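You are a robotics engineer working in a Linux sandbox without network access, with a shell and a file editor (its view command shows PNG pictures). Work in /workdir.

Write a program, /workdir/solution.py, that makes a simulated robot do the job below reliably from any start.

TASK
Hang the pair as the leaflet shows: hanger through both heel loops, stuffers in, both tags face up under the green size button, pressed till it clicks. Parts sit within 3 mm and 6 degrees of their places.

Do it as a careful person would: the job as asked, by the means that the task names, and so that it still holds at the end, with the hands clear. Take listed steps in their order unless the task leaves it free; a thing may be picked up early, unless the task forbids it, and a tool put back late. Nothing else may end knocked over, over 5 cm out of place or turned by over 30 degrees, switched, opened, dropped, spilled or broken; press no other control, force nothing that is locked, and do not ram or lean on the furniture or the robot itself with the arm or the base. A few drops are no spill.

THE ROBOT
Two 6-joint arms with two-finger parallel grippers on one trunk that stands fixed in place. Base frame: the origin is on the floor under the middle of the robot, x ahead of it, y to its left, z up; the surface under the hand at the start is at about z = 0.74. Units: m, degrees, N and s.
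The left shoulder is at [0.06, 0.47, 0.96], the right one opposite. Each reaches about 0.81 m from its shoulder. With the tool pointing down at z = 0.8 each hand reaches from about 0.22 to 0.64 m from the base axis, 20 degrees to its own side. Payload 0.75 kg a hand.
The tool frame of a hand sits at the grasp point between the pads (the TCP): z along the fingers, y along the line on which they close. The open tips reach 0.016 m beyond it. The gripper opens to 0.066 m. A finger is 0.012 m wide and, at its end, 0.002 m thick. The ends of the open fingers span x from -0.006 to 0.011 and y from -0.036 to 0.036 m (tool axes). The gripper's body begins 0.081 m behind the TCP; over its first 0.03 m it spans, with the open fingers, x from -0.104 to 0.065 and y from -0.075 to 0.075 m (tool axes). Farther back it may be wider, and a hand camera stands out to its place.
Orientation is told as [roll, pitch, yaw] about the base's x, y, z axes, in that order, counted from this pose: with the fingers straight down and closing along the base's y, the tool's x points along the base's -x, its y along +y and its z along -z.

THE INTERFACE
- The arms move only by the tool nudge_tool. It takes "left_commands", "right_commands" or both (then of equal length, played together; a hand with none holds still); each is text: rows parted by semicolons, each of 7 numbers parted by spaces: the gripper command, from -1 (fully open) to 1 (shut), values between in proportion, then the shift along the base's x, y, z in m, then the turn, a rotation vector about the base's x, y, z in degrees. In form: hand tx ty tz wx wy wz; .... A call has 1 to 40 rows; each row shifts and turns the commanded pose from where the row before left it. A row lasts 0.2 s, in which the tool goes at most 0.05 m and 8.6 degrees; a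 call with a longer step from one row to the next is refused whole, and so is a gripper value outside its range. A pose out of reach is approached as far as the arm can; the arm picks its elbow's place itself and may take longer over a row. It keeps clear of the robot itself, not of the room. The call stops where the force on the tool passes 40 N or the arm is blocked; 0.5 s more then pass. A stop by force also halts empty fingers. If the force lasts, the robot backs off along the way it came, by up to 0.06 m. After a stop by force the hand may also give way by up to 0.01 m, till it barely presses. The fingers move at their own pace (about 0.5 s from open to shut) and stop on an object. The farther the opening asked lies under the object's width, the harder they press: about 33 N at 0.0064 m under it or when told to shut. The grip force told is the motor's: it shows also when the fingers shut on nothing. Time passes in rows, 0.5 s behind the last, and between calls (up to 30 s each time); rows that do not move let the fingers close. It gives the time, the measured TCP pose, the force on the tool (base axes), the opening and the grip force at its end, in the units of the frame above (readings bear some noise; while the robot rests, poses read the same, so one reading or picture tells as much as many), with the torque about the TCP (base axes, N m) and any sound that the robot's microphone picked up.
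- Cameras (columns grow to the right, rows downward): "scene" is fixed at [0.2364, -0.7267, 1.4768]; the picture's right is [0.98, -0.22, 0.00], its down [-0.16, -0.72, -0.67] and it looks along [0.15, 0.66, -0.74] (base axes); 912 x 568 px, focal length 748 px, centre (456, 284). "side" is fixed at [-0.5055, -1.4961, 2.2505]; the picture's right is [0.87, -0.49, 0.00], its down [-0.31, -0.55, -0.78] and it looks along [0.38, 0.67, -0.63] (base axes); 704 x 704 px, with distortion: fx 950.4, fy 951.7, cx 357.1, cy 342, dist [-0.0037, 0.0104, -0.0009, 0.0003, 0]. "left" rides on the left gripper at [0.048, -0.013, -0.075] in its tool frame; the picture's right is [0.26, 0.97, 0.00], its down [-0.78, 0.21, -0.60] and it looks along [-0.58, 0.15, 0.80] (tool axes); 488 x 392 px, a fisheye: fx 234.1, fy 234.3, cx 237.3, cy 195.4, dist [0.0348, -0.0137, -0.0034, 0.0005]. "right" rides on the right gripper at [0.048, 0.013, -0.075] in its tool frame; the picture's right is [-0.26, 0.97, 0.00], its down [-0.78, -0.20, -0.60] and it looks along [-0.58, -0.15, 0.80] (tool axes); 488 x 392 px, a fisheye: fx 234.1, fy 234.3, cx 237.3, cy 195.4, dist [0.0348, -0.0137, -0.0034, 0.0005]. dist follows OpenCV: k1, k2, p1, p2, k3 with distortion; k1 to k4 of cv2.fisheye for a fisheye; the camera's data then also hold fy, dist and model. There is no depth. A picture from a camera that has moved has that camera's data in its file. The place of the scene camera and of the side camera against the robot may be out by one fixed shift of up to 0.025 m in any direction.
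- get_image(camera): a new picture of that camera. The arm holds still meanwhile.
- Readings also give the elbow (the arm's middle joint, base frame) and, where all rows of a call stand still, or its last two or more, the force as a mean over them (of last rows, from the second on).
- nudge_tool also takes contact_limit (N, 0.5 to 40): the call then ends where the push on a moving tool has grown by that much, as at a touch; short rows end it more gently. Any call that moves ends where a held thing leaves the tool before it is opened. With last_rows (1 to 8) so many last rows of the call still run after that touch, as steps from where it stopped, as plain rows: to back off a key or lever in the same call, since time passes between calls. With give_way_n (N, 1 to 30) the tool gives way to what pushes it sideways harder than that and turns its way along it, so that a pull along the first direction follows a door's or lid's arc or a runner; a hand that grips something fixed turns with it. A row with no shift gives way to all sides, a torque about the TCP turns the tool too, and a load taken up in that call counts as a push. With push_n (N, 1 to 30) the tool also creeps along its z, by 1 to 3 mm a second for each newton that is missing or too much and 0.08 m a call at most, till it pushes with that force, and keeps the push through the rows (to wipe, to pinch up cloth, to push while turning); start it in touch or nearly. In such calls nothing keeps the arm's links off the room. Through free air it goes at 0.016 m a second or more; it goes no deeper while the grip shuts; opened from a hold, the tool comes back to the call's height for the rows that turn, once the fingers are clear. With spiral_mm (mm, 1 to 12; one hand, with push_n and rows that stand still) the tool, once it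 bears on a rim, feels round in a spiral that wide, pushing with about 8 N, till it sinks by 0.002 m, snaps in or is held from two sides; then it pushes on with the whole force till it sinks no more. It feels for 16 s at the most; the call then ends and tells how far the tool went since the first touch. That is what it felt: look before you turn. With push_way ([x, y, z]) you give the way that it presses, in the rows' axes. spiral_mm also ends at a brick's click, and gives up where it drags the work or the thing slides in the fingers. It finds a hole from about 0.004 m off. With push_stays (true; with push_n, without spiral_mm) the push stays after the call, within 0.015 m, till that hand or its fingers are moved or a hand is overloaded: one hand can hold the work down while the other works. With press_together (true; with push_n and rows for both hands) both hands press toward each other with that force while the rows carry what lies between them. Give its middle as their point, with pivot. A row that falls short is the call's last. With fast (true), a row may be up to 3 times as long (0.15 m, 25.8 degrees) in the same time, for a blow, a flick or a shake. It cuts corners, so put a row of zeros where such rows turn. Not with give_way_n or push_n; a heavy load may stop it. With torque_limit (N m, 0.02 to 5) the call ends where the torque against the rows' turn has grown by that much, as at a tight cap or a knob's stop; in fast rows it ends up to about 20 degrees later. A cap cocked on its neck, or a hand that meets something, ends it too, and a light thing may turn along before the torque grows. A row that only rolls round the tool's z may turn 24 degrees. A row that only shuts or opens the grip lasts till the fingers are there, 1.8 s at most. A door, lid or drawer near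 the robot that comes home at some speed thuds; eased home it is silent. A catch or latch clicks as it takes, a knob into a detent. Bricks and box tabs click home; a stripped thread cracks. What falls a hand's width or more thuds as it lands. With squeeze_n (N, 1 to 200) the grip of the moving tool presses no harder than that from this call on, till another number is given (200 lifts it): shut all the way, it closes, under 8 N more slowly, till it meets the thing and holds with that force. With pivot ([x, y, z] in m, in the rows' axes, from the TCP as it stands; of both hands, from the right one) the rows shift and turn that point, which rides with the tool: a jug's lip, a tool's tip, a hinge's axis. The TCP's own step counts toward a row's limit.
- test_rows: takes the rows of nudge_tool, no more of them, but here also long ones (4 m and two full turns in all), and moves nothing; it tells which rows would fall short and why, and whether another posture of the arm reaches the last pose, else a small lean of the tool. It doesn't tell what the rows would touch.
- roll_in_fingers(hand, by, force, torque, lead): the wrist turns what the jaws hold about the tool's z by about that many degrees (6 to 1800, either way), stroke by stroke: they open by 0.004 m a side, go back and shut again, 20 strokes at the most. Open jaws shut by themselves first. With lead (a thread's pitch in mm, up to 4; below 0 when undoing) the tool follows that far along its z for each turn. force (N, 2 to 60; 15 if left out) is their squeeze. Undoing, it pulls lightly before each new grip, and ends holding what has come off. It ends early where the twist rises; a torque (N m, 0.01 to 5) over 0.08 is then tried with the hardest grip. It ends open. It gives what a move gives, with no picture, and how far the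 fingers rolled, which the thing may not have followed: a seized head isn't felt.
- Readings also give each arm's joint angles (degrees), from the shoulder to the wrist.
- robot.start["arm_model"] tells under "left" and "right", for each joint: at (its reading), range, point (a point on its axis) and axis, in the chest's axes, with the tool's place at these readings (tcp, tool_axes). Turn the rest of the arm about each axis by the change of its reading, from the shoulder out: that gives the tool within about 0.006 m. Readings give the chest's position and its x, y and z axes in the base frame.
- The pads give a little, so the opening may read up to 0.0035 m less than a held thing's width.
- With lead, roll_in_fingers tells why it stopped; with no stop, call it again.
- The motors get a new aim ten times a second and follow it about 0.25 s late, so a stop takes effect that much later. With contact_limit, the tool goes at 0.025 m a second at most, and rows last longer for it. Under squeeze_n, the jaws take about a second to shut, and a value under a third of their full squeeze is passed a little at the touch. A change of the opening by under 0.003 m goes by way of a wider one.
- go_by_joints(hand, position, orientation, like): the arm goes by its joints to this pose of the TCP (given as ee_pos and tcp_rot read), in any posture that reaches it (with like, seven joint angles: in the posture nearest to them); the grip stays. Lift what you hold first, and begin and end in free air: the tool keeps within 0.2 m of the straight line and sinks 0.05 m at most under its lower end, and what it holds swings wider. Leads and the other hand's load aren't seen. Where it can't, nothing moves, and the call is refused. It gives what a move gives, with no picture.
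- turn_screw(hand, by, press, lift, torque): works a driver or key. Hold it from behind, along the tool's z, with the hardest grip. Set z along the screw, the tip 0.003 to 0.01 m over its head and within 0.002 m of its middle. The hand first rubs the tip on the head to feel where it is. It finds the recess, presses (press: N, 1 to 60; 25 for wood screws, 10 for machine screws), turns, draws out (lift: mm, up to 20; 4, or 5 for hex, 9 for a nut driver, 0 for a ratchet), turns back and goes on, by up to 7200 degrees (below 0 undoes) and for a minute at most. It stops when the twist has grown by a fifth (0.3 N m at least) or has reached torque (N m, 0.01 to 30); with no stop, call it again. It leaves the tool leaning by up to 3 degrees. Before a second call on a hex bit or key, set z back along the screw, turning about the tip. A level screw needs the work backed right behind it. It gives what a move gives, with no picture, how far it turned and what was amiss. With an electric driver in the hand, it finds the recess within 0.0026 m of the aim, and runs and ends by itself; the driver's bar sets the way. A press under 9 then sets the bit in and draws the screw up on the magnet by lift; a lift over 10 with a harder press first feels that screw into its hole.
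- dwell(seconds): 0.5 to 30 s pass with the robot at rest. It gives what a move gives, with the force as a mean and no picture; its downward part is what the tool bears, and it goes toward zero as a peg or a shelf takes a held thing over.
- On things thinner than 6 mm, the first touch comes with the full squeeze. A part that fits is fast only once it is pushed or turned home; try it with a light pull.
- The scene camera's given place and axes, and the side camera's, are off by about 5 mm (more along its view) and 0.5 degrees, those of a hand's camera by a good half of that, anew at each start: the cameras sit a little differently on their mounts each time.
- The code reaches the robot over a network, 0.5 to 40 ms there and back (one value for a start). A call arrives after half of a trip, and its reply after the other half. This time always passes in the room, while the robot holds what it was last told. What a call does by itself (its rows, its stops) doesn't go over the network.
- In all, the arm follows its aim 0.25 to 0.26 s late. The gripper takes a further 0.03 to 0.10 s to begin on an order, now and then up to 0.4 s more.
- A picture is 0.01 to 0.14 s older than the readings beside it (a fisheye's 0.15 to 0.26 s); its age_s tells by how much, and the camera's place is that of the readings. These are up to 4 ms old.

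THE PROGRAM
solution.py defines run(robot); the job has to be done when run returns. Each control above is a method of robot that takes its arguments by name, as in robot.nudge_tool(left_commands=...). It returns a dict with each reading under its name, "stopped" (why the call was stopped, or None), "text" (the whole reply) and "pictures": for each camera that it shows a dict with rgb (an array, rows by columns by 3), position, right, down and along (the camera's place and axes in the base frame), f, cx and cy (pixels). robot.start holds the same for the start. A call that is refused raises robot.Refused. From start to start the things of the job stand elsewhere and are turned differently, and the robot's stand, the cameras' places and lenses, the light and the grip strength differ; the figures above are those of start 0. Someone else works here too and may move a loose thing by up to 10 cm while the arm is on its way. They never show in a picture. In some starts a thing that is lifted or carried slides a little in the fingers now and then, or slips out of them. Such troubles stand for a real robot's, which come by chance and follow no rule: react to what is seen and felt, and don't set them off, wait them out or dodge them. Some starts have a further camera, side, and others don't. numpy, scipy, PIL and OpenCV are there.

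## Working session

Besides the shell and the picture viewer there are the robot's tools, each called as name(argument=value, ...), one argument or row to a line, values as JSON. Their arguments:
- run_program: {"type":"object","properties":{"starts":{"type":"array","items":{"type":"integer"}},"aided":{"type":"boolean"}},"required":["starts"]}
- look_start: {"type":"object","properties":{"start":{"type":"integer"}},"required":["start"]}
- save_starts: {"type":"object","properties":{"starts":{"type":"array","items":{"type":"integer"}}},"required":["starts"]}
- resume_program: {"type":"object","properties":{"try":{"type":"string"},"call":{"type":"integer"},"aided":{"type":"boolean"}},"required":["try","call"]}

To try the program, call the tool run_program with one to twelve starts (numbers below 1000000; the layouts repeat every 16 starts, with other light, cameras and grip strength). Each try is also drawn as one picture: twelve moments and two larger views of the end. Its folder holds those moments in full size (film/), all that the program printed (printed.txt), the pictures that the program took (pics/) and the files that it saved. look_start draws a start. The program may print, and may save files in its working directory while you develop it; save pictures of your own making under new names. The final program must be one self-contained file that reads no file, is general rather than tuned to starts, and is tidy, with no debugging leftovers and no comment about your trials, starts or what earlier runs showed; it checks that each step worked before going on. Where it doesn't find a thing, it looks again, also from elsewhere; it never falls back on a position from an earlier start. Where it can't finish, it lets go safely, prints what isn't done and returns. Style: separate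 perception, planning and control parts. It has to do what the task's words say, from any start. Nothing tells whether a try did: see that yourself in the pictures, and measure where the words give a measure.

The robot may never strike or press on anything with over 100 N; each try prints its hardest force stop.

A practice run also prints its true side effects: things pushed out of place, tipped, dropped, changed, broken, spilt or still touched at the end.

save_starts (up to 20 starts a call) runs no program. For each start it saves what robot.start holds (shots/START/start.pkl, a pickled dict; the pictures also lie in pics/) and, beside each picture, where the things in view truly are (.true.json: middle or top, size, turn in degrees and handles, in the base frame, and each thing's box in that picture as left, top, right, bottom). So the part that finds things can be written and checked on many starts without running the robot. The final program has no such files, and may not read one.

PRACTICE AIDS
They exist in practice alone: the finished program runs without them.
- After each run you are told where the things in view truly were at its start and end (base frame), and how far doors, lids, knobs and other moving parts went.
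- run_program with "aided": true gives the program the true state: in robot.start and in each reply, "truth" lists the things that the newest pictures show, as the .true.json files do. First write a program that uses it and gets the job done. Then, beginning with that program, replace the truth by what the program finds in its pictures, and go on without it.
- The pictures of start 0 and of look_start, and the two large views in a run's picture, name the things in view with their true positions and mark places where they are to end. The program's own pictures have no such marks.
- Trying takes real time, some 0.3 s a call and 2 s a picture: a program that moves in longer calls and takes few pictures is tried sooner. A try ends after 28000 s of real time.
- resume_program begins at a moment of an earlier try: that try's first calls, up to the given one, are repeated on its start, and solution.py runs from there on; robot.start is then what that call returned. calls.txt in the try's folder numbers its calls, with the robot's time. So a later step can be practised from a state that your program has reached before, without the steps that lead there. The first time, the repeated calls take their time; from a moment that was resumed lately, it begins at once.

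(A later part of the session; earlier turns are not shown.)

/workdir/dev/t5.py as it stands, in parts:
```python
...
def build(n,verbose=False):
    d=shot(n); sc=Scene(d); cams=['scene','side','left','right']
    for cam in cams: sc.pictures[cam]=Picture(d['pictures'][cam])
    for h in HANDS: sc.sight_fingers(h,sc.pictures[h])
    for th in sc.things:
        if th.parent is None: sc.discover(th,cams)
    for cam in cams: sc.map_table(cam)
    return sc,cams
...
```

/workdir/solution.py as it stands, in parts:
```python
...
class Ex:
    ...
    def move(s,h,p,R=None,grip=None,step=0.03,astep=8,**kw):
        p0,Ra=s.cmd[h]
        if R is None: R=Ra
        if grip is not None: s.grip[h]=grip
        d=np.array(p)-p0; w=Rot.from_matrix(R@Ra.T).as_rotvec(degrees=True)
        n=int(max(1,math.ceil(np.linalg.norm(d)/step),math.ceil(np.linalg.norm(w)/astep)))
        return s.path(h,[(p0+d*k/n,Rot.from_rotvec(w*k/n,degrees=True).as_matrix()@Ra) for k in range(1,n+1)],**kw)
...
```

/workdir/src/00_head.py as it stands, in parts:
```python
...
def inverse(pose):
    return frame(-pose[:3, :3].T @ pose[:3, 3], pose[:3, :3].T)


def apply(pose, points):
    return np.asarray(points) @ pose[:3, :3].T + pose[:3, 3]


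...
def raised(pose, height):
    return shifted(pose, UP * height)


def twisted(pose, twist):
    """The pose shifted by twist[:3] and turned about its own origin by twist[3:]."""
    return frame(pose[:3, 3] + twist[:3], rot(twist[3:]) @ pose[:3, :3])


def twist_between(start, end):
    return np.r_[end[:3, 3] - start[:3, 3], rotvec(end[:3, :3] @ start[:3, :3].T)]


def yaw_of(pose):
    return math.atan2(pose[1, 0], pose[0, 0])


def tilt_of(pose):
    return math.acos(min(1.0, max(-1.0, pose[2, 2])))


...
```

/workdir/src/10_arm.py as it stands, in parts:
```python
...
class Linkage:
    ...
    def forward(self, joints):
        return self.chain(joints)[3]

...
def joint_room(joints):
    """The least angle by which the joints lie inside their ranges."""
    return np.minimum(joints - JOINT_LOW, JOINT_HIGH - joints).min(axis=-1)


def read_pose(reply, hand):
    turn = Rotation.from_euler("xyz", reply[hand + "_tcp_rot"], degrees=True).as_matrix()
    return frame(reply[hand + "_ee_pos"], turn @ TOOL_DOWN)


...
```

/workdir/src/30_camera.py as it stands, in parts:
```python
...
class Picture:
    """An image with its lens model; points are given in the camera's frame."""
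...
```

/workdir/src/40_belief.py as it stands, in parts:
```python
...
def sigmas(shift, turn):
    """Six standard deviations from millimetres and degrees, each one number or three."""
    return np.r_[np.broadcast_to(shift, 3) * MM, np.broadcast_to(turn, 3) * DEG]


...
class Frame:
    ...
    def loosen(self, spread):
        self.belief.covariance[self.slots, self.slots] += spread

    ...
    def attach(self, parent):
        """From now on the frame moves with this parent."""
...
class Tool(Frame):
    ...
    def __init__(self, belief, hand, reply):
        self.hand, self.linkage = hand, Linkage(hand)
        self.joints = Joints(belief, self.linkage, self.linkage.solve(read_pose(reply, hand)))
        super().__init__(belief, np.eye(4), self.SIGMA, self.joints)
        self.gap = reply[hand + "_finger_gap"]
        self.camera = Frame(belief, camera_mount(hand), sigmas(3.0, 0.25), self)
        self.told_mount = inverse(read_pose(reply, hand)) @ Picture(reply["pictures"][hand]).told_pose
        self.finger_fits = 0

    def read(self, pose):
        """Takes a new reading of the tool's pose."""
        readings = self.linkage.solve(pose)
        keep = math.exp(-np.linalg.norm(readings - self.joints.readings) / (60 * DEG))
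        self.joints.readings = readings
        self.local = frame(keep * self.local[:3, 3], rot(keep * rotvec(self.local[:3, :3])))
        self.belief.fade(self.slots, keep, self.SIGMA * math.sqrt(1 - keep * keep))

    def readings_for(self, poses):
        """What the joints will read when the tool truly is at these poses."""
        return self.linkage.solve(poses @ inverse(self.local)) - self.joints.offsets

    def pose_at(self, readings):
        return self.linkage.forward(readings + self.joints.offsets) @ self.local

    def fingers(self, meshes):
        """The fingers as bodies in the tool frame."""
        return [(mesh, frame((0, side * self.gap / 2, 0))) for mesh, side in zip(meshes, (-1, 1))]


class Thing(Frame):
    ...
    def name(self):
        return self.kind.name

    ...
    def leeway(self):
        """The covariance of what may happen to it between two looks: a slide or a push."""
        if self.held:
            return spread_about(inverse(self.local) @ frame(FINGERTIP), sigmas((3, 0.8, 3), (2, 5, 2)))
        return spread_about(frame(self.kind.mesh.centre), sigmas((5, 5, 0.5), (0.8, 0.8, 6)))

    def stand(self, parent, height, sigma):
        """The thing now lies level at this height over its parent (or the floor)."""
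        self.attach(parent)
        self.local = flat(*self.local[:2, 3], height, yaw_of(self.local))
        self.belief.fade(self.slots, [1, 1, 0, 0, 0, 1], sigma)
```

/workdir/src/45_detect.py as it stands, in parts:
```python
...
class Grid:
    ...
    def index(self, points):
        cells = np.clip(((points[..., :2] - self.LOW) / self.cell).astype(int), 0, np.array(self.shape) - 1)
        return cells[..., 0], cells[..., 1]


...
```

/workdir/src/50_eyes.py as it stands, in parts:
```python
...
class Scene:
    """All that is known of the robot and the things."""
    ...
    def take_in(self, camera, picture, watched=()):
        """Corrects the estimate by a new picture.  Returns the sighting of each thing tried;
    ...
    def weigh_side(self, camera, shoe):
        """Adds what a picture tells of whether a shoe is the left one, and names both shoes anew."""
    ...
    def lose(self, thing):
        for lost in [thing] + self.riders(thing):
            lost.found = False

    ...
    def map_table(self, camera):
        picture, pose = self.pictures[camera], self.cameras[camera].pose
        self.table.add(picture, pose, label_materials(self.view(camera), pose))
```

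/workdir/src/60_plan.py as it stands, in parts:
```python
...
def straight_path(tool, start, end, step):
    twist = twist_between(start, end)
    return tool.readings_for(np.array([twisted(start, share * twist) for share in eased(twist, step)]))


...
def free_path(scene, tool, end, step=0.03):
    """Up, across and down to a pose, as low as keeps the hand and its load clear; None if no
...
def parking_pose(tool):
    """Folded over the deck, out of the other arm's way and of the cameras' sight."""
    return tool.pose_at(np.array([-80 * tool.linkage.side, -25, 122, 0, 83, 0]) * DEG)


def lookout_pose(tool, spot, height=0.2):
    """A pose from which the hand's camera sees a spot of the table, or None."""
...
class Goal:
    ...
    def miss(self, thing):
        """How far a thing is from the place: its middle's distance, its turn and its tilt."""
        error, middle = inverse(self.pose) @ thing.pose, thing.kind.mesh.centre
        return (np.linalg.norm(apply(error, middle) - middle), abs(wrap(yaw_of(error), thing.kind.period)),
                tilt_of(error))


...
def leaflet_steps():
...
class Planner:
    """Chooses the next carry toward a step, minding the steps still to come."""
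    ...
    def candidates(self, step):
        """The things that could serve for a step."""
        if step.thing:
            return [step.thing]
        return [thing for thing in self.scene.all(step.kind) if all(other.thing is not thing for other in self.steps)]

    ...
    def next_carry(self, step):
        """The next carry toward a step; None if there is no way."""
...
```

```bash
cd /workdir; cat > src/70_control.py <<'EOF'
# ======================================================================================
# Control: the arms
# ======================================================================================

class Setback(Exception):
    """A move did not turn out as planned; the job looks again and tries anew."""


class Arm:
    """Moves one arm.  Its joints are soft and stick: each follows only while its command leads
    it by more than a dead band, whose edges are learnt from the readings."""

    BAND = np.array([0.4, 2.2, 1.2, 0.6, 0.7, 0.6]) * DEG
    SAG = np.array([0.0, -0.5, -0.7, 0.0, 0.3, 0.0]) * DEG
    STIFFNESS = np.array([43.0, 265.0, 227.0, 10.0, 37.0, 10.0])
    FINE = 1 / sigmas(0.3, 0.3)

    def __init__(self, robot, scene, hand):
        self.robot, self.scene, self.hand, self.tool = robot, scene, hand, scene.tools[hand]
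        self.command = self.readings.copy()
        self.low, self.high = self.SAG - self.BAND / 2, self.SAG + self.BAND / 2
        self.way, self.sliding = np.zeros(6), np.zeros(6, bool)
        self.grip, self.heard = -1.0, ""

    @property
    def readings(self):
        return self.tool.joints.readings

    def _edge(self, way):
        return np.where(way > 0, self.high, self.low)

    def _send(self, commands, **options):
        """Sends joint commands as rows of tool motion, and takes in the readings."""
        rows, pose = [], self.tool.linkage.forward(self.command)
        for command in commands:
            twist = twist_between(pose, self.tool.linkage.forward(command))
            pose = twisted(pose, twist)
            parts = max(1, math.ceil(max(np.linalg.norm(twist[:3]) / 0.048, np.linalg.norm(twist[3:]) / (8.4 * DEG))))
            numbers = np.r_[self.grip, twist[:3] / parts, twist[3:] / parts / DEG]
            rows += [" ".join("%.6f" % number for number in numbers)] * parts
        self.command = commands[-1]
        for first in range(0, len(rows), 40):
            reply = self.robot.nudge_tool(**{self.hand + "_commands": "; ".join(rows[first:first + 40])}, **options)
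            self.heard += reply["text"]
            for hand, tool in self.scene.tools.items():
                tool.read(read_pose(reply, hand))
                tool.gap = reply[hand + "_finger_gap"]
            if reply["stopped"]:
                self.command, self.way = self.readings + self.SAG, np.zeros(6)
                raise Setback("the %s arm was stopped: %s" % (self.hand, reply["stopped"]))

    def follow(self, path, learn=True):
        """Leads the joints along a path of readings.  Learning is for moves in free air."""
        start, old_way = self.readings, self.way
        aim, lead, driven, commands = start, self.command - start, np.zeros(6, bool), []
        for target in path:
            step = target - aim
            moves = np.abs(step) > np.where(step * self.way > 0, 1e-7, 0.03 * DEG)
            self.way = np.where(moves, np.sign(step), self.way)
            lead = np.where(moves, self._edge(self.way), lead)
            if not commands and np.any(self.way != old_way):
                commands.append(aim + lead)
            aim, driven = np.where(moves, target, aim), driven | moves
            commands.append(aim + lead)
        self._send(commands)
        if learn:
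            self._learn(start, aim, driven, self.sliding & (self.way == old_way))

    def _learn(self, start, aim, driven, slid_on):
        lead = self.command - self.readings
        far = np.abs(aim - start).max() > 8 * DEG
        stuck = driven & ~far & ((self.readings - start) * self.way < 0.3 * np.abs(aim - start) - 0.02 * DEG)
        change = lead - np.where(driven, self._edge(self.way), np.clip(lead, self.low, self.high))
        change += stuck * self.way * 0.08 * self.BAND
        both = far | slid_on & ~stuck | ~driven
        self.high = self.high + change * (both | (self.way > 0))
        self.low = self.low + change * (both | (self.way < 0))
        band = np.clip(self.high - self.low, 0.3 * self.BAND, 2.5 * self.BAND)
        self.low, self.high = np.where(self.way > 0, (self.high - band, self.high), (self.low, self.low + band))
        self.sliding = np.where(driven, ~stuck, self.sliding)

    def _fine_step(self, target):
        """The joint step that best reaches the target.  A joint that would have to turn back
        does so inexactly, so it stays put where the others can do without it."""
        jacobian = self.FINE[:, None] * self.tool.linkage.jacobian(self.readings)
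        error = jacobian @ (target - self.readings)
        doubt = (0.06 * self.BAND * np.linalg.norm(jacobian, axis=0)) ** 2
        best = np.inf, None
        for free in itertools.product((0, 1), repeat=6):
            step = np.linalg.lstsq(jacobian * free, error, rcond=1e-9)[0] * free
            cost = np.sum((error - jacobian @ step) ** 2) + doubt @ (step * self.way < 0)
            best = min(best, (cost, step), key=lambda option: option[0])
        return best[1]

    def distance_to(self, pose):
        """How far the tool is from a pose, with a degree counted as a millimetre."""
        return 0.3 * MM * np.linalg.norm(self.FINE * twist_between(self.tool.pose, pose))

    def reach(self, pose, tolerance=0.5 * MM, step=8 * MM, tries=4, learn=True):
        """Goes straight to a pose and works off what the soft joints leave."""
        if joint_room(self.tool.readings_for(pose)) < -9 * DEG:
            raise Setback("a pose is out of the %s arm's reach" % self.hand)
        for _ in range(tries):
            distance = self.distance_to(pose)
            if distance < tolerance:
                break
            if distance > 3 * MM:
                self.follow(straight_path(self.tool, self.tool.pose, pose, step), learn)
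            else:
                self.follow([self.readings + self._fine_step(self.tool.readings_for(pose))], learn)

    def travel(self, pose):
        """Goes to a pose over whatever is in between."""
        path = free_path(self.scene, self.tool, pose)
        if path is None:
            raise Setback("the %s hand has no free path" % self.hand)
        self.follow(path)

    def rise(self, height):
        """Goes up, drawing in where the arm is at its limit."""
        readings = self.tool.readings_for(raised(self.tool.pose, height))
        top = self.tool.pose_at(np.clip(readings, JOINT_LOW - 8 * DEG, JOINT_HIGH + 6 * DEG))
        self.follow(straight_path(self.tool, self.tool.pose, top, 12 * MM))

    def push_down(self, force):
        """Bears down with about that force, without moving sideways."""
        torques = self.tool.linkage.jacobian(self.readings).T @ np.r_[-force * UP, np.cross(self.tool.pose[:3, :3] @ FINGERTIP, -force * UP)]
        self.way = np.where(np.abs(torques) / self.STIFFNESS > 0.1 * DEG, np.sign(torques), self.way)
        goal = self.readings + self._edge(self.way) + torques / self.STIFFNESS
        self._send([self.command + share * (goal - self.command) for share in (0.5, 1)])

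    def open_to(self, gap):
        self.grip = 1 - 2 * gap / FULL_GAP
        self._send([self.command])

    def shut(self, force):
        self.grip = 1.0
        self._send([self.command] * 2, squeeze_n=force)


EOF
cat > src/80_job.py <<'EOF'
# ======================================================================================
# Control: the job
# ======================================================================================

SQUEEZE = {HANGER: 25, LEFT_SHOE: 25, RIGHT_SHOE: 25, STUFFER: 12, KRAFT_TAG: 4, BARCODE_TAG: 4, BUTTON: 25}


class Job:
    """Works through the leaflet, looking after every move."""

    TRIES = 8

    def __init__(self, robot):
        self.robot, self.scene = robot, Scene(robot.start)
        self.arms = {hand: Arm(robot, self.scene, hand) for hand in HANDS}
        self.fixed_cameras = [name for name in self.scene.cameras if name not in HANDS]
        self.steps = leaflet_steps()
        self.planner = Planner(self.scene, self.steps)
        self.clicked = False

    # ---- looking ----

    def look(self, camera, *watched):
        picture = Picture(self.robot.get_image(camera=camera)["pictures"][camera])
        return self.scene.take_in(camera, picture, watched)

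    def missing(self):
        return [thing for thing in self.scene.things if not thing.found and thing.parent is None]

    def discover(self, things, cameras):
        for thing in things:
            if self.scene.discover(thing, cameras) and thing.kind in SHOES:
                thing.leftness = 0.0
                for camera in cameras:
                    self.scene.weigh_side(camera, thing)

    def survey(self):
        cameras = self.fixed_cameras + list(HANDS)
        for camera in cameras:
            self.scene.take_in(camera, Picture(self.robot.start["pictures"][camera]))
        self.discover(self.missing(), cameras)
        for camera in cameras:
            self.scene.map_table(camera)
        for arm in self.arms.values():
            self.park(arm)
        self.look_round()
        for camera in self.fixed_cameras:
            self.scene.map_table(camera)

    def look_round(self):
        """Takes new pictures with the fixed cameras and looks in them for what is missing."""
        for camera in self.fixed_cameras:
            self.look(camera)
        self.discover(self.missing(), self.fixed_cameras)

    def search(self, thing, near=None):
        """Looks for a thing from ever more places."""
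        for arm in self.arms.values():
            self.park(arm)
        self.look_round()
        spots = [np.array([x, y]) for x in (0.3, 0.55) for y in (0.0, -0.3, 0.3, -0.55, 0.55)]
        for spot in spots if near is None else [near[:2]] + sorted(spots, key=lambda spot: np.linalg.norm(spot - near[:2])):
            arm = self.arms["left" if spot[1] > 0 else "right"]
            pose = lookout_pose(arm.tool, spot)
            if not thing.found and pose is not None:
                self.give_way_to(arm)
                arm.travel(pose)
                self.look(arm.hand)
                self.discover([thing], [arm.hand])
        if not thing.found:
            raise Setback("the %s is nowhere to be seen" % thing.name)

    # ---- moving ----

    def park(self, arm):
        if arm.distance_to(parking_pose(arm.tool)) > 0.04:
            arm.travel(parking_pose(arm.tool))

    def give_way_to(self, arm):
        for other in self.arms.values():
            if other is not arm:
                self.park(other)

    def steer(self, arm, aim, tolerance, check):
        """Moves and looks in turns until the tool is at the pose that aim() gives."""
        for _ in range(5):
            arm.reach(aim(), 0.6 * tolerance)
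            check()
            if arm.distance_to(aim()) < tolerance:
                return
        if arm.distance_to(aim()) > 2.5 * tolerance:
            raise Setback("the %s hand does not get to its place" % arm.hand)

    def pick(self, arm, thing, grasp):
        planned, kind = thing.pose, thing.kind

        def aim(height):
            return lambda: raised(thing.pose @ grasp.pose, height)

        def check():
            sighting = self.look(arm.hand, thing)[thing]
            if not sighting.good and not sighting.hidden:
                self.scene.lose(thing)
                self.discover([thing], [arm.hand])
                raise Setback("the %s is not where it was" % thing.name)
            change = twist_between(planned, thing.pose)
            if np.linalg.norm(change[:3]) > 0.025 or abs(change[5]) > 12 * DEG:
                raise Setback("the %s has moved" % thing.name)

        above = kind.mesh.vertices[:, 2].max() - apply(grasp.pose, FINGERTIP)[2]
        arm.grip = 1 - 2 * grasp.opening / FULL_GAP
        arm.travel(aim(above + 0.04)())
        thing.loosen(0.2 * thing.leeway() * (thing.parent is None))
        check()
        if kind in SHOES and not any(step.thing for step in self.steps if step.kind in SHOES):
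            self.scene.weigh_side(arm.hand, thing)
            if thing.kind is not kind:
                raise Setback("this is the other shoe")
        self.steer(arm, aim(min(above, 0.022) + 8 * MM), 1.5 * MM, check)
        self.steer(arm, aim(0), 0.8 * MM, check)
        arm.shut(SQUEEZE[kind])
        if abs(arm.tool.gap - grasp.width + 1.5 * MM) > 2.6 * MM + 0.08 * grasp.width:
            raise Setback("the grip on the %s is amiss" % thing.name)
        thing.attach(arm.tool)
        thing.loosen(0.1 * thing.leeway())
        self.check_load(arm, thing)

    def check_load(self, arm, thing, *watched):
        """Measures how the part now sits in the fingers."""
        thing.loosen(0.003 * thing.leeway())
        sighting = self.look(arm.hand, thing, *watched)[thing]
        if arm.tool.gap < 3 * MM or not sighting.good:
            raise Setback("the %s has slipped" % thing.name)

    def put(self, arm, thing, goal):
        def aim(shift):
            return lambda: goal.off(shift) @ inverse(thing.local)

        def check():
            self.check_load(arm, thing)

        engaged = goal.miss(thing)[0] < 8 * MM
        if not engaged:
            arm.rise(0.025)
            check()
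            arm.travel(aim(goal.approach[0])())
            check()
        for shift in goal.approach[-1 if engaged else 1:]:
            self.steer(arm, aim(shift), (0.7 if goal.base else 1.5) * MM, check)
        if thing.kind is BUTTON and goal.base:
            return self.press(arm, thing, goal)
        arm.reach(aim(0.2 * MM * UP)(), tries=2, learn=False)
        check()
        if goal.miss(thing)[0] > 2.5 * MM:
            raise Setback("the %s does not go home" % thing.name)

    def press(self, arm, thing, goal):
        arm.heard = ""
        arm.reach(goal.pose @ inverse(thing.local), tries=1, learn=False)
        for force in range(5, 36, 5):
            if "click" in arm.heard:
                break
            arm.push_down(force)
        self.clicked = "click" in arm.heard
        arm.push_down(0)

    def let_go(self, arm, thing, grasp, goal):
        arm.open_to(grasp.opening)
        thing.stand(goal.base, goal.local[2, 3], sigmas((0.7, 0.7, 0.4), (0.5, 0.5, 1)))
        arm.rise(thing.kind.mesh.vertices[:, 2].max() - apply(grasp.pose, FINGERTIP)[2] + 0.02)
        if not self.look(arm.hand, thing)[thing].good:
            raise Setback("the %s did not stay in its place" % thing.name)

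    def carry_out(self, carry, step):
        arm = self.arms[carry.tool.hand]
        self.give_way_to(arm)
        self.pick(arm, carry.thing, carry.grasp)
        self.put(arm, carry.thing, carry.goal)
        if carry.final:
            step.thing = carry.thing
        self.let_go(arm, carry.thing, carry.grasp, carry.goal)

    def is_done(self, step):
        if step.thing is None or not step.thing.found:
            return False
        distance, turn, tilt = step.goal(self.scene).miss(step.thing)
        return distance < 1.8 * MM and max(turn, tilt) < 3 * DEG and (step.kind is not BUTTON or self.clicked)

    def complete(self, step):
        for _ in range(self.TRIES):
            for thing in [self.scene.one(JIG)] + self.planner.candidates(step):
                if not thing.found:
                    self.search(thing)
            carry = self.planner.next_carry(step)
            if carry is None:
                raise Setback("no hand can bring the %s" % step.kind.name)
            self.carry_out(carry, step)
            if self.is_done(step):
                return
        raise Setback("the %s would not go in its place" % step.kind.name)

    def do(self):
        self.survey()
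        for step in self.steps:
            self.complete(step)
        for arm in self.arms.values():
            self.park(arm)


def run(robot):
    Job(robot).do()
EOF
cat > dev/debug.py <<'EOF'


# ---------------- development hooks (not part of the final file) ----------------
import pickle as _pk, time as _tm, traceback as _tb, sys as _sys
np.set_printoptions(suppress=True, linewidth=200, precision=2)
_LOG = open('log.txt', 'w') if __name__ != 'sol' else None
_ST = {'clock': 0.0, 'pic': 0, 'call': 0, 'truth': None}
_KINDS = {k.name: k for k in [v for v in list(globals().values()) if isinstance(v, Kind)] + OTHER_BUTTONS}
def _log(*a):
    print('%6.1f' % _ST['clock'], *a, file=_LOG, flush=True)
class _Proxy:
    def __init__(s, r): s.r = r; s.start = r.start; s.Refused = r.Refused
    def nudge_tool(s, **k):
        rep = s.r.nudge_tool(**k); _ST['clock'] = rep['clock']; _ST['call'] += 1; _ST['last'] = rep
        extra = [l for l in rep['text'].split('\n') if not l.startswith(('left', 'right', 'clock', 'chest', 'taken'))]
        if extra or rep['stopped']: _log('   TEXT', rep['stopped'], extra)
        return rep
    def get_image(s, **k):
        rep = s.r.get_image(**k); _ST['pic'] += 1; _ST['call'] += 1; _ST['data'] = rep['pictures'][k['camera']]; _ST['truth'] = rep.get('truth'); return rep
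def _state(sc):
    fr = sc.belief.frames
    return dict(cov=np.float32(sc.belief.covariance) if False else sc.belief.covariance.copy(), frames=[dict(local=f.local, parent=fr.index(f.parent) if f.parent is not None else None,
        **{k: getattr(f, k) for k in ('readings', 'offsets', 'gap', 'found', 'leftness', 'finger_fits', 'told_mount') if hasattr(f, k)}, kind=f.kind.name if hasattr(f, 'kind') else None) for f in fr],
        bare=np.packbits(sc.table.bare), strange=np.packbits(sc.table.strange), cams=list(sc.cameras))
def _wrap(cls, name):
    def deco(fn):
        old = getattr(cls, name)
        setattr(cls, name, lambda s, *a, **k: fn(old, s, *a, **k))
    return deco
_CEN = {'light blue trainer': 82.3, 'studded hanger': -25.7, 'kraft tag': -19.9, 'barcode tag': -19.9}
if _LOG:
    os.makedirs('st', exist_ok=True)
    @_wrap(Job, 'look')
    def _(old, s, camera, *watched):
        before = _state(s.scene); t0 = _tm.process_time(); out = old(s, camera, *watched); d = dict(_ST['data'])
        d['rgb'] = cv2.imencode('.png', d['rgb'])[1]
        _pk.dump(dict(before=before, after=_state(s.scene), camera=camera, data=d, truth=_ST['truth'], watched=[s.scene.things.index(t) for t in watched]), open('st/%03d.pkl' % _ST['pic'], 'wb'))
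        _log('  pic', _ST['pic'], 'call', _ST['call'], camera, '%.1fs' % (_tm.process_time() - t0), ' '.join('%s%s:%.2f/%d/%.0f%s' % ('*' * (t in watched), t.name[:3], x.fit.merit, x.fit.count, x.fit.surprise, '' if x.good else '!') for t, x in out.items()))
        for t in watched:
            if t.held:
                g = s.__dict__.get('_grasp'); e = twist_between(inverse(g.pose), t.local); tip = FINGERTIP - t.local[:3, 3]
                _log('     in hand', (e[:3] + np.cross(e[3:], tip)) / MM, e[3:] / DEG, 'gap %.1f' % (t.parent.gap / MM))
        return out
    @_wrap(Arm, 'follow')
    def _(old, s, path, learn=True):
        q0 = s.readings; w0 = s.way
        try: old(s, path, learn)
        finally:
            e = twist_between(s.tool.pose_at(path[-1]), s.tool.pose); m = twist_between(s.tool.pose_at(q0), s.tool.pose_at(path[-1]))
            _log('    mv', s.hand[0], 'n%d %.1fmm' % (len(path), np.linalg.norm(m[:3]) / MM), 'err', np.round(e[:3] / MM, 1), np.round(e[3:] / DEG, 1), 'dq', np.clip((path[-1] - q0) / DEG, -9, 9), 'qe', (s.readings - path[-1]) / DEG, ''.join('r' if a != b else '.' for a, b in zip(w0, s.way)), 'lo', s.low / DEG, 'hi', s.high / DEG)
    @_wrap(Arm, 'push_down')
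    def _(old, s, f):
        p = s.tool.pose; old(s, f); e = twist_between(p, s.tool.pose); _log('    push', f, e[:3] / MM, e[3:] / DEG, _ST['last'][s.hand + '_contact_force'])
    @_wrap(Arm, 'shut')
    def _(old, s, f):
        old(s, f); _log('  shut', f, 'gap %.1f' % (s.tool.gap / MM), _ST['last'][s.hand + '_gripper_force'])
    @_wrap(Job, 'steer')
    def _(old, s, arm, aim, tol, check):
        try: old(s, arm, aim, tol, check)
        finally: e = twist_between(aim(), arm.tool.pose); _log('   steered', e[:3] / MM, e[3:] / DEG)
    @_wrap(Job, 'carry_out')
    def _(old, s, c, step):
        T = c.grasp.pose; s._grasp = c.grasp
        msg = 'CARRY %s %s %s tip %s lean %.0f%s roll %.0f cost %.1f from %s %.0f to %s %.0f call %d' % (c.thing.name, c.tool.hand, 'final' if c.final else 'aside', np.round(apply(T, FINGERTIP) / MM), math.degrees(math.acos(min(1, -T[2, 2]))), 'c' if T[2, 0] < -1e-3 else 'b', math.degrees(math.asin(T[2, 1])), c.cost, np.round(c.thing.pose[:3, 3] / MM), yaw_of(c.thing.pose) / DEG, np.round(c.goal.pose[:3, 3] / MM), yaw_of(c.goal.pose) / DEG, _ST['call'])
        _log(msg)
        try: old(s, c, step)
        except Setback as e: _log('SETBACK', e); raise
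        m = c.goal.miss(c.thing); _log('PLACED', c.thing.name, '%.1f mm %.1f %.1f deg' % (m[0] / MM, m[1] / DEG, m[2] / DEG), (inverse(c.goal.pose) @ c.thing.pose)[:3, 3] / MM)
    @_wrap(Scene, 'discover')
    def _(old, s, thing, cams):
        r = old(s, thing, cams); _log('  discover', thing.name, cams, r, np.round(thing.pose[:3, 3] / MM), '%.0f' % (yaw_of(thing.pose) / DEG), 'tilt %.0f' % (tilt_of(thing.pose) / DEG)); return r
    _run = run
    def run(robot):
        try: _run(_Proxy(robot))
        except Exception: _log('EXC', _tb.format_exc()); print(_tb.format_exc()[-300:])
        _log('END cpu %.0f pics %d calls %d' % (_tm.process_time(), _ST['pic'], _ST['call']))
EOF
cat > dev/build.py <<'EOF'
import glob,sys
s=''.join(open(f).read() for f in sorted(glob.glob('/workdir/src/*.py')))
if 'final' not in sys.argv: s+=open('/workdir/dev/debug.py').read()
open('/workdir/solution.py','w').write(s); compile(s,'solution.py','exec'); print(len(s.split('\n')),'lines')
EOF
python dev/build.py
```

```text
2176 lines
```

run_program(
  starts=[1,8],
  aided=true,
)

```text
start 1: the program ran to its end; ended at 68 s after 53 calls; force stops 0; side effects: none; picture: runs/008_start1/film.png
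truly, at the start (base frame, m): studded hanger middle [0.352, 0.294, 0.771], turned -81.0 degrees; kraft tag middle [0.377, 0.196, 0.763], turned -81.0 degrees; barcode tag middle [0.388, 0.132, 0.763], turned -81.0 degrees; light blue trainer middle [0.434, -0.474, 0.782], turned -94.0 degrees; pulp stuffer middle [0.261, -0.169, 0.772], turned 27.0 degrees; light blue trainer middle [0.401, -0.258, 0.782], turned -164.0 degrees; pulp stuffer middle [0.601, -0.306, 0.772], turned 46.0 degrees; green size button middle [0.263, 0.268, 0.748], turned 163.0 degrees; shoe strap middle [0.403, -0.268, 0.802], turned to -0.0 degrees (shut 0.0, open 110.0); tag rest middle [0.372, 0.231, 0.751], turned -81.0 degrees; yellow size button middle [0.47, 0.22, 0.748], turned -90.0 degrees; shoe strap middle [0.443, -0.474, 0.802], turned to -0.0 degrees (shut 0.0, open 110.0); red size button middle [0.51, 0.28, 0.748], turned -90.0 degrees; leaflet middle [0.721, 0.06, 0.873], turned -74.0 degrees
truly, at the end (base frame, m): studded hanger middle [0.351, 0.292, 0.771], turned -81.0 degrees; kraft tag middle [0.377, 0.196, 0.763], turned -81.0 degrees; barcode tag middle [0.388, 0.132, 0.763], turned -81.0 degrees; light blue trainer middle [0.434, -0.474, 0.782], turned -94.0 degrees; pulp stuffer middle [0.261, -0.169, 0.772], turned 27.0 degrees; light blue trainer middle [0.401, -0.258, 0.782], turned -164.0 degrees; pulp stuffer middle [0.601, -0.306, 0.772], turned 46.0 degrees; green size button middle [0.263, 0.268, 0.748], turned 163.0 degrees; tag rest middle [0.372, 0.231, 0.751], turned -81.0 degrees; yellow size button middle [0.47, 0.22, 0.748], turned -90.0 degrees; red size button middle [0.51, 0.28, 0.748], turned -90.0 degrees; shoe strap middle [0.403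, -0.268, 0.802], turned to -0.0 degrees (shut 0.0, open 110.0); leaflet middle [0.721, 0.06, 0.873], turned -74.0 degrees
truly, parts that move: shoe strap turns from 0 (shut) to 110 (open) degrees: -0 at the start, -0 to -0 on the way, -0 at the end; shoe strap turns from 0 (shut) to 110 (open) degrees: -0 at the start, -0 to -0 on the way, -0 at the end; shoe strap turns from 0 (shut) to 110 (open) degrees: -0 at the start, -0 to -0 on the way, -0 at the end
^^^^^^^^^^^^^
  File "solution.py", line 2158, in _
    try: old(s, arm, aim, tol, check)
         ~~~^^^^^^^^^^^^^^^^^^^^^^^^^
  File "solution.py", line 1980, in steer
    raise Setback("the %s hand does not get to its place" % arm.hand)
<run_path>.Setback: the left hand does not get to its place

start 8: the program ran to its end; ended at 113 s after 100 calls; force stops 1, the hardest at 40 N; side effects: hang hanger is still touched; picture: runs/008_start8/film.png
truly, at the start (base frame, m): studded hanger middle [0.33, 0.369, 0.771], turned -88.0 degrees; kraft tag middle [0.342, 0.27, 0.763], turned -88.0 degrees; barcode tag middle [0.344, 0.205, 0.763], turned -88.0 degrees; light blue trainer middle [0.527, -0.42, 0.782], turned -2.0 degrees; pulp stuffer middle [0.44, -0.185, 0.772], turned -142.0 degrees; light blue trainer middle [0.267, -0.192, 0.782], turned -150.0 degrees; pulp stuffer middle [0.447, -0.394, 0.772], turned 60.0 degrees; green size button middle [0.306, 0.126, 0.748], turned -69.0 degrees; shoe strap middle [0.272, -0.2, 0.802], turned to -0.0 degrees (shut 0.0, open 110.0); yellow size button middle [0.42, 0.22, 0.748], turned -90.0 degrees; tag rest middle [0.341, 0.305, 0.751], turned -88.0 degrees; red size button middle [0.46, 0.28, 0.748], turned -90.0 degrees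; shoe strap middle [0.527, -0.411, 0.802], turned to -0.0 degrees (shut 0.0, open 110.0); leaflet middle [0.7, -0.082, 0.873], turned -97.0 degrees
truly, at the end (base frame, m): studded hanger middle [0.306, -0.048, 0.824], turned -92.0 degrees; kraft tag middle [0.342, 0.27, 0.763], turned -88.0 degrees; barcode tag middle [0.344, 0.205, 0.763], turned -88.0 degrees; light blue trainer middle [0.527, -0.42, 0.782], turned -2.0 degrees; pulp stuffer middle [0.44, -0.185, 0.772], turned -142.0 degrees; light blue trainer middle [0.267, -0.192, 0.782], turned -150.0 degrees; pulp stuffer middle [0.447, -0.394, 0.772], turned 60.0 degrees; green size button middle [0.306, 0.126, 0.748], turned -69.0 degrees; shoe strap middle [0.272, -0.2, 0.802], turned to -0.0 degrees (shut 0.0, open 110.0); yellow size button middle [0.42, 0.22, 0.748], turned -90.0 degrees; tag rest middle [0.341, 0.305, 0.751], turned -88.0 degrees; red size button middle [0.46, 0.28, 0.748], turned -90.0 degrees; leaflet middle [0.7, -0.082, 0.873], turned -97.0 degrees; shoe strap middle [0.527, -0.411, 0.802], turned to -0.0 degrees (shut 0.0, open 110.0)
truly, parts that move: shoe strap turns from 0 (shut) to 110 (open) degrees: -0 at the start, -0 to -0 on the way, -0 at the end; shoe strap turns from 0 (shut) to 110 (open) degrees: -0 at the start, -0 to -0 on the way, -0 at the end; shoe strap turns from 0 (shut) to 110 (open) degrees: -0 at the start, -0 to -0 on the way, -0 at the end
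798, in _send
    raise Setback("the %s arm was stopped: %s" % (self.hand, reply["stopped"]))
<run_path>.Setback: the left arm was stopped: stopped in row 2 (left hand): the force on the tool passed its limit at 40 N (the readings are from after the stop); the commanded pose is now the measured one
```

```bash
cd /workdir; cut -c1-260 runs/008_start1/log.txt | head -75
```

```text
   0.0   discover jig ['scene', 'side', 'left', 'right'] True [380. -53. 740.] 0 tilt 0
   0.0   discover rest ['scene', 'side', 'left', 'right'] True [369. 227. 740.] 9 tilt 0
   0.0   discover left shoe ['scene', 'side', 'left', 'right'] True [ 379. -185.  740.] -74 tilt 0
   0.0   discover left shoe ['scene', 'side', 'left', 'right'] True [ 353. -476.  740.] -4 tilt 0
   0.0   discover stuffer ['scene', 'side', 'left', 'right'] True [ 602. -312.  740.] 138 tilt 0
   0.0   discover stuffer ['scene', 'side', 'left', 'right'] True [ 260. -174.  740.] 121 tilt 0
   0.0   discover green button ['scene', 'side', 'left', 'right'] True [262. 265. 740.] -0 tilt 0
   0.0   discover yellow button ['scene', 'side', 'left', 'right'] True [470. 217. 740.] -0 tilt 0
   0.0   discover red button ['scene', 'side', 'left', 'right'] True [510. 277. 740.] -0 tilt 0
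  13.7     mv l n17 248.3mm err [ 1.7 -0.4 10.8] [-1.4  0.7  0.1] dq [-9.   -9.    9.   -0.01 -2.07  9.  ] qe [ 1.29 -0.93 -1.33 -1.03  1.08  1.29] rrr.rr lo [-1.49 -0.67  0.03  0.44 -1.13 -1.59] hi [-1.09  1.53  1.23  1.04 -0.43 -0.99]
  17.7     mv r n16 255.9mm err [ 2.9  1.7 11. ] [ 2.  -0.   0.1] dq [ 9.   -9.    9.   -0.08 -0.27 -9.  ] qe [-0.95 -1.15 -1.25  0.34  0.41 -1.09] rrrrrr lo [ 0.75 -0.45 -0.05 -0.64 -0.46  0.79] hi [ 1.15  1.75  1.15 -0.04  0.24  1.39]
  17.7   pic 1 call 3 scene 0.3s res:0.37/207/1 lef:0.54/260/1 rig:0.51/260/1 jig:0.53/260/0 han:0.37/116/0 stu:0.51/47/0 stu:0.42/46/0 bar:0.70/100/0 kra:0.57/101/0 yel:0.39/18/0 red:0.33/18/0 gre:0.39/23/0
  17.7   pic 2 call 4 side 0.3s res:-0.60/0/0! rig:0.60/260/1 jig:0.65/184/1 lef:0.60/74/0 han:-0.60/0/0! stu:0.46/44/0 kra:-0.60/0/0! bar:-0.60/0/0! stu:0.62/41/0 gre:0.35/26/0 yel:-0.16/13/0! red:0.39/19/0
  17.7 CARRY hanger left final tip [-28.   0.   8.] lean 10b roll 0 cost 1.1 from [378. 294. 762.] 9 to [382. -54. 810.] 0 call 4
  29.8     mv l n34 323.5mm err [-10.   -2.1  -5.5] [ 2.3  2.  -0.6] dq [ 9.    9.    7.96  9.   -9.    9.  ] qe [-1.78  1.15 -0.51  0.78  2.52 -1.49] rr.r.. lo [ 0.3  -1.82  0.53 -0.34 -3.65 -0.1 ] hi [ 0.7   0.38  1.73  0.26 -2.95  0.5 ]
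  29.8   pic 3 call 6 left 0.2s res:0.49/260/2 jig:0.58/21/0 kra:0.56/253/1 bar:0.69/150/1 gre:0.70/36/0 *han:0.55/260/2
  31.8     mv l n5 28.9mm err [-0.8  0.9  2.7] [-0.2 -0.2 -0.1] dq [ 1.7   4.25  1.45  1.51 -9.   -1.01] qe [ 0.08 -0.7   0.38 -0.13  0.05  0.3 ] .....r lo [ 0.21 -1.12  0.15 -0.22 -3.7  -0.4 ] hi [ 0.61  1.08  1.35  0.38 -3.    0.2 ]
  32.5     mv l n1 2.9mm err [ 0.1  0.8 -0.5] [0.  0.1 0.3] dq [ 0.    0.52  0.    0.05 -0.72 -0.18] qe [ 0.14  0.09 -0.01 -0.07  0.04 -0.12] ...... lo [ 0.21 -1.21  0.16 -0.22 -3.74 -0.28] hi [ 0.61  0.99  1.36  0.5  -3.04  0.32]
  33.5     mv l n1 0.9mm err [-0.9 -0.2 -0.5] [-0.2  0.   0.2] dq [-0.31  0.    0.    0.65 -0.04 -0.56] qe [-0.03 -0.01  0.2  -0.24 -0.26 -0.04] r..... lo [ 0.24 -1.2   0.16 -0.22 -3.48 -0.24] hi [ 0.61  1.    1.36  0.75 -2.78  0.36]
  34.6     mv l n1 1.3mm err [-0.1 -0.6 -0.3] [ 0.4 -0.1 -0.5] dq [ 0.    0.13 -0.59  0.    1.01  0.26] qe [-0.3   0.13 -0.12  0.73  0.16 -0.35] ..r.rr lo [ 0.24 -1.32  0.28 -0.22 -3.48 -0.24] hi [ 0.61  0.88  1.36  0.75 -2.95  0.76]
  34.6   pic 4 call 11 left 0.2s res:0.49/260/2 jig:-0.17/12/0! kra:0.50/260/0 bar:0.66/143/1 gre:0.68/43/0 *han:0.56/260/0
  35.8     mv l n1 2.2mm err [-0.9 -1.4 -0.7] [ 0.2  0.  -0.8] dq [-0.03  0.   -0.34 -1.17  0.45  0.44] qe [-0.32  0.14 -0.02  0.16 -0.05  0.38] ...r.. lo [ 0.56 -1.32  0.3  -0.37 -3.43 -0.24] hi [ 0.94  0.88  1.38  0.75 -2.89  0.38]
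  36.7     mv l n1 1.7mm err [1.4 1.  0.1] [-0.3  0.3  1.1] dq [ 0.29  0.   -0.21 -0.18  0.42 -0.38] qe [ 0.44  0.1  -0.23 -0.64  0.19 -0.11] r....r lo [ 0.38 -1.32  0.53  0.27 -3.62 -0.13] hi [ 0.5   0.88  1.62  1.39 -3.09  0.38]
  37.6     mv l n1 1.7mm err [2.3 1.1 0.3] [ 0.5 -0.6 -1.2] dq [-0.42  0.    0.    0.46  0.21  0.3 ] qe [ 0.03  0.01 -0.03  1.29 -0.22  0.15] r..r.r lo [ 0.35 -1.32  0.53 -0.08 -3.62 -0.13] hi [ 0.5   0.88  1.62  0.1  -2.81  0.23]
  38.7     mv l n1 2.7mm err [-1.1 -0.8  1.5] [-0.4 -0.   0.1] dq [ 0.03 -0.44  0.82 -1.04 -1.09 -0.35] qe [-0.06 -0.41  0.24 -0.55 -0.09  0.29] .rrrrr lo [ 0.35 -0.92  0.53  0.47 -3.53 -0.47] hi [ 0.5   0.88  1.38  0.65 -2.81  0.23]
  38.7   pic 5 call 16 left 0.2s res:0.49/260/2 jig:0.62/22/1 kra:0.55/260/0 bar:0.70/163/1 gre:0.66/47/0 yel:-0.60/0/0! *han:0.56/260/1
  39.8     mv l n1 1.8mm err [ 1.4 -0.2  1.8] [-0.1 -0.2 -0. ] dq [-0.38  0.33  0.    1.37 -0.42 -1.74] qe [ 0.09 -0.22 -0.14  0.07  0.11  0.05] .r.r.. lo [ 0.26 -0.92  0.53  0.4  -3.64 -0.52] hi [ 0.41  1.1   1.38  0.58 -2.92  0.23]
  40.8     mv l n1 2.3mm err [-0.7  1.4 -0.3] [ 0.2  0.1 -0.1] dq [-0.13  0.3   0.    0.    0.14 -0.14] qe [ 0.09 -0.04  0.16  0.12  0.1   0.05] ....r. lo [ 0.17 -0.87  0.53  0.4  -3.64 -0.58] hi [ 0.32  1.14  1.38  0.58 -3.02  0.17]
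  41.7     mv l n1 1.6mm err [-1.2 -0.1 -0.9] [0.1 0.1 0. ] dq [-0.09  0.    0.    0.   -0.39 -0.17] qe [-0.16  0.08  0.12  0.12 -0.04 -0.3 ] ....r. lo [ 0.33 -0.87  0.53  0.33 -3.59 -0.28] hi [ 0.48  1.14  1.38  0.51 -3.02  0.47]
  42.6     mv l n1 1.6mm err [-1.3  0.9 -1.7] [ 0.2  0.1 -0.6] dq [ 0.2   0.08 -0.54 -0.58  0.78  0.77] qe [-0.01  0.15  0.28  0.15 -0.29  0.49] r.rrrr lo [ 0.33 -1.02  0.25  0.18 -3.59 -0.28] hi [ 0.49  0.99  1.38  0.51 -2.73 -0.02]
  42.6   pic 6 call 21 left 0.2s res:0.52/260/1 jig:-0.17/12/0! kra:0.54/260/0 bar:0.67/136/1 gre:0.74/39/0 *han:0.61/260/0
  43.8     mv l n1 3.7mm err [-0.2  0.3  0.4] [ 0.2  0.4 -0.2] dq [-0.26 -0.07 -0.48 -0.06  0.35 -0.68] qe [ 0.08  0.01 -0.23 -0.38  0.59  0.63] rr...r lo [ 0.25 -1.03  0.49  0.56 -4.18 -0.95] hi [ 0.49  0.99  1.62  0.89 -3.32 -0.02]
  43.8   pic 7 call 23 left 0.2s res:0.47/260/1 jig:0.59/16/0 kra:0.51/260/0 bar:0.68/148/0 gre:0.67/43/0 yel:-0.60/0/0! *han:0.58/260/0
  44.9     mv l n1 2.4mm err [ 4.3 -2.8  1.2] [-0.6 -0.7 -0.2] dq [-0.39  0.    0.    0.43 -0.38 -0.9 ] qe [ 0.09  0.12 -0.44 -0.04 -0.64  0.23] ...rr. lo [ 0.16 -1.03  0.49  0.56 -3.54 -1.18] hi [ 0.4   0.99  1.62  0.94 -3.32 -0.02]
  45.9     mv l n1 5.3mm err [-1.   0.3  0.6] [-0.1 -0.3  0.4] dq [-0.13 -0.05  0.38  0.17  0.71 -0.37] qe [-0.17 -0.29  0.37  0.51 -0.24 -1.05] ..r.r. lo [ 0.33 -0.74  0.49  0.05 -3.54 -0.13] hi [ 0.57  1.29  1.24  0.42 -3.08  1.03]
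  46.8     mv l n1 1.0mm err [-0.3  0.5  0.2] [ 0.3  0.1 -0.6] dq [ 0.25  0.    0.12 -0.46 -0.57  1.06] qe [ 0.02 -0.03 -0.05 -0.04  0.28  0.72] r..rrr lo [ 0.33 -0.74  0.53  0.09 -3.82 -0.13] hi [ 0.55  1.29  1.29  0.42 -3.08  0.31]
  47.7     mv l n1 0.6mm err [ 1.  -0.6  0.4] [-0.2 -0.3  0.3] dq [ 0.    0.    0.1  -0.   -0.37 -0.66] qe [ 0.   -0.02 -0.03  0.15 -0.25 -0.47] .....r lo [ 0.33 -0.74  0.56 -0.12 -3.57  0.34] hi [ 0.55  1.29  1.32  0.42 -2.82  0.52]
  47.7   pic 8 call 28 left 0.1s res:0.49/260/1 jig:0.60/24/0 kra:0.56/260/0 bar:0.71/167/0 gre:0.70/47/0 yel:-0.60/0/0! *han:0.55/260/0
  47.7    steered [0.8  1.59 0.93] [-0.74 -0.6   0.13]
  49.2     mv l n3 18.3mm err [-0.4  1.2 -1.3] [ 0.   0.2 -0.2] dq [-0.5   3.56 -0.36  1.66 -2.16 -2.  ] qe [ 0.24  0.16  0.11 -0.42 -0.14  0.84] rrrr.. lo [ 0.08 -0.74  0.45 -0.12 -3.44 -0.5 ] hi [ 0.55  1.13  1.32  0.84 -2.69 -0.32]
  50.1     mv l n1 1.8mm err [-1.7  1.3 -1. ] [ 0.3  0.1 -0.3] dq [-0.28  0.   -0.38  0.34  0.59 -0.78] qe [-0.08  0.    0.34  0.44 -0.12 -0.18] ....r. lo [ 0.16 -0.74  0.02 -0.55 -3.44 -0.32] hi [ 0.63  1.13  1.32  0.41 -2.57 -0.14]
  51.1     mv l n1 2.3mm err [-1.1 -1.  -0.3] [-0.1  0.6  0.5] dq [ 0.    0.   -0.32 -0.16  0.12 -0.15] qe [-0.08  0.15 -0.29 -0.94  0.56  0.22] ...r.. lo [ 0.16 -0.74  0.31  0.38 -3.99 -0.59] hi [ 0.63  1.13  1.32  0.56 -3.13 -0.14]
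  52.0     mv l n1 1.6mm err [ 0.3  0.8 -0.2] [0.  0.1 0.1] dq [ 0.12  0.   -0.04  0.55  0.    0.18] qe [ 0.16  0.04 -0.01 -0.09  0.03  0.16] r..r.r lo [ 0.16 -0.74  0.32  0.38 -3.99 -0.59] hi [ 0.47  1.13  1.33  0.65 -3.13 -0.3 ]
  52.0   pic 9 call 33 left 0.2s res:0.41/260/1 jig:-0.42/1/0! kra:0.54/260/0 bar:0.66/93/0 gre:0.68/43/0 *han:0.64/260/19
  53.2     mv l n1 3.2mm err [ 0.8 -0.7 -1.3] [-0.4  0.1 -0.1] dq [-0.68 -0.29  0.46  0.99 -0.8  -1.44] qe [ 0.21  0.31 -0.12 -0.81 -0.4   0.93] rrr.rr lo [-0.05 -1.22  0.32  0.38 -3.59 -1.52] hi [ 0.47  1.13  1.45  1.51 -3.13 -0.3 ]
  54.1     mv l n1 1.7mm err [-0.3 -0.3  0.8] [-0.  -0.2  0.1] dq [-0.21 -0.3   0.11  0.79  0.41 -0.9 ] qe [-0.16 -0.21  0.14  0.38 -0.06 -0.59] ....r. lo [ 0.11 -1.01  0.18  0.38 -3.59 -0.94] hi [ 0.63  1.13  1.31  1.13 -3.07  0.28]
  55.0     mv l n1 0.7mm err [ 0.8 -0.   0.7] [ 0.2 -0.1 -0.5] dq [ 0.23  0.    0.22 -0.34 -0.55  0.62] qe [-0.01 -0.04 -0.13  0.27  0.18  0.25] r..rrr lo [ 0.11 -1.01  0.31  0.07 -3.77 -0.94] hi [ 0.64  1.13  1.44  1.13 -3.07  0.04]
  56.0     mv l n1 1.0mm err [0.2 0.6 0.4] [-0.4  0.2  0.9] dq [ 0.03  0.    0.21 -0.27 -0.31 -0.23] qe [ 0.31 -0.09  0.   -0.88  0.03  0.12] .....r lo [-0.2  -1.01  0.31  0.95 -3.79 -1.05] hi [ 0.33  1.13  1.44  1.13 -3.1   0.04]
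  56.0   pic 10 call 38 left 0.2s res:0.38/260/2 jig:-0.18/10/0! kra:0.55/260/1 bar:0.65/117/1 gre:0.69/46/0 *han:0.66/260/17
  57.1     mv l n1 3.1mm err [-0.8 -0.9 -0. ] [-0.2 -0.  -0.2] dq [-0.92  0.46 -0.61  1.41  0.88 -1.21] qe [-0.12 -0.07  0.15 -0.22 -0.25  0.27] rrrrr. lo [-0.08 -1.01  0.16  0.95 -3.79 -1.32] hi [ 0.33  1.2   1.44  1.35 -2.85 -0.23]
  58.1     mv l n1 1.2mm err [ 0.2 -0.3 -0.3] [ 0.2 -0.3 -0.1] dq [ 0.13  0.07 -0.16  0.18  0.26 -0.21] qe [-0.22  0.09  0.01  0.89 -0.13 -0.95] r..... lo [-0.08 -1.1   0.15  0.06 -3.67 -0.37] hi [ 0.58  1.11  1.42  0.46 -2.72  0.72]
  59.0     mv l n1 0.4mm err [ 0.5 -0.  -0.5] [ 0.4  0.  -0.6] dq [ 0.2   0.   -0.17 -0.94  0.38  0.99] qe [-0.08  0.22 -0.24  0.39  0.27  0.25] ...r.r lo [-0.08 -1.1   0.38 -0.33 -3.93 -0.37] hi [ 0.67  1.11  1.66  0.46 -2.98  0.46]
  59.9     mv l n1 0.5mm err [0.1 0.9 0.1] [-0.2  0.4  1.1] dq [ 0.02  0.   -0.14 -0.48  0.37 -0.2 ] qe [ 0.27  0.02 -0.14 -0.71  0.33 -0.16] .....r lo [-0.35 -1.1   0.52  0.38 -4.26 -0.21] hi [ 0.39  1.11  1.8   1.17 -3.31  0.46]
  59.9   pic 11 call 43 left 0.2s res:0.39/260/1 jig:-0.24/5/0! kra:0.49/260/1 bar:0.63/94/0 gre:0.72/48/0 *han:0.64/260/0
  61.3     mv l n1 2.8mm err [-2.2 -2.9 -0.2] [-0.1 -0.4 -1.1] dq [-0.48 -0.36  0.49  0.74 -1.01 -0.15] qe [-0.67 -0.12  0.4   0.52 -0.69 -0.08] rrrrr. lo [ 0.32 -0.98  0.52  0.38 -3.57 -0.12] hi [ 0.44  1.11  1.39  0.65 -3.31  0.55]
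  62.2     mv l n1 3.7mm err [-1.9  0.1 -1. ] [ 0.1 -0.1 -1.2] dq [ 0.68  0.13 -0.41 -0.54  0.7   0.12] qe [-0.16 -0.02  0.42  0.15 -0.45  0.84] rrrrrr lo [ 0.32 -0.98  0.01  0.23 -3.57 -0.47] hi [ 0.61  1.14  1.39  0.65 -2.86 -0.29]
  63.2     mv l n1 2.2mm err [ 1.6 -0.2 -0. ] [-0.2  0.3  0.3] dq [ 0.17  0.03 -0.42 -0.16  0.46 -0.82] qe [ 0.3   0.2  -0.43 -0.85  0.31  0.79] .....r lo [ 0.02 -1.18  0.44  1.08 -3.88 -1.31] hi [ 0.31  0.94  1.39  1.51 -3.17 -0.29]
  64.1     mv l n1 1.5mm err [ 1.  -0.6  0.4] [ 0.  -0.3 -0.1] dq [-0.32  0.    0.    0.57  0.43 -0.52] qe [-0.1  -0.01 -0.04  0.58 -0.2  -0.53] r..r.. lo [ 0.13 -1.17  0.44  0.75 -3.69 -0.78] hi [ 0.31  0.94  1.39  0.93 -2.97 -0.29]
  64.1   pic 12 call 48 left 0.2s res:0.52/260/3 jig:-0.30/3/0! kra:0.51/260/1 bar:0.64/104/0 gre:0.68/49/0 *han:0.61/260/5
  65.1     mv l n1 2.2mm err [ 1.2 -0.7  0.6] [ 0.1 -0.1 -0. ] dq [-0.4   0.02  0.    0.05  0.11 -0.11] qe [-0.06  0.05 -0.26  0.22  0.19 -0.2 ] ...... lo [ 0.19 -1.22  0.44  0.52 -3.88 -0.58] hi [ 0.37  0.89  1.39  0.7  -3.16 -0.09]
  66.0     mv l n1 1.4mm err [ 0.  -0.3  0.4] [ 0.1 -0.1 -0.2] dq [ 0.    0.07  0.   -0.26  0.29  0.19] qe [-0.08 -0.05 -0.02  0.11  0.05  0.08] ...r.r lo [ 0.19 -1.17  0.44  0.41 -3.93 -0.58] hi [ 0.37  0.95  1.39  0.7  -3.22 -0.17]
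  66.9     mv l n1 0.5mm err [-0.4 -0.2  0.1] [ 0.2  0.1 -0.4] dq [ 0.1   0.05  0.   -0.21  0.    0.04] qe [-0.09 -0.01 -0.05  0.03  0.19  0.34] r..... lo [ 0.19 -1.16  0.44  0.38 -3.93 -0.92] hi [ 0.46  0.95  1.39  0.67 -3.22 -0.51]
  67.9     mv l n1 0.5mm err [ 1.9 -1.9  0.4] [-0.7 -0.4  0.6] dq [ 0.13  0.04  0.   -0.2  -0.14 -0.15] qe [ 0.08  0.01 -0.05 -0.33 -0.7  -0.37] ....rr lo [ 0.11 -1.17  0.44  0.71 -3.23 -0.56] hi [ 0.38  0.94  1.39  1.   -3.02 -0.38]
  67.9   pic 13 call 53 left 0.2s res:0.53/260/1 jig:-0.19/9/0! kra:0.55/260/1 bar:0.63/117/1 gre:0.72/57/0 *han:0.63/260/1
  67.9    steered [ 1.95 -0.38  0.18] [-0.33  0.11  0.58]
  67.9 SETBACK the left hand does not get to its place
  67.9 EXC Traceback (most recent call last):
  File "solution.py", line 2173, in run
    try: _run(_Proxy(robot))
         ~~~~^^^^^^^^^^^^^^^
  File "solution.py", line 2099, in run
    Job(robot).do()
    ~~~~~~~~~~~~~^^
  File "solution.py", line 2093, in do
    self.complete(step)
```

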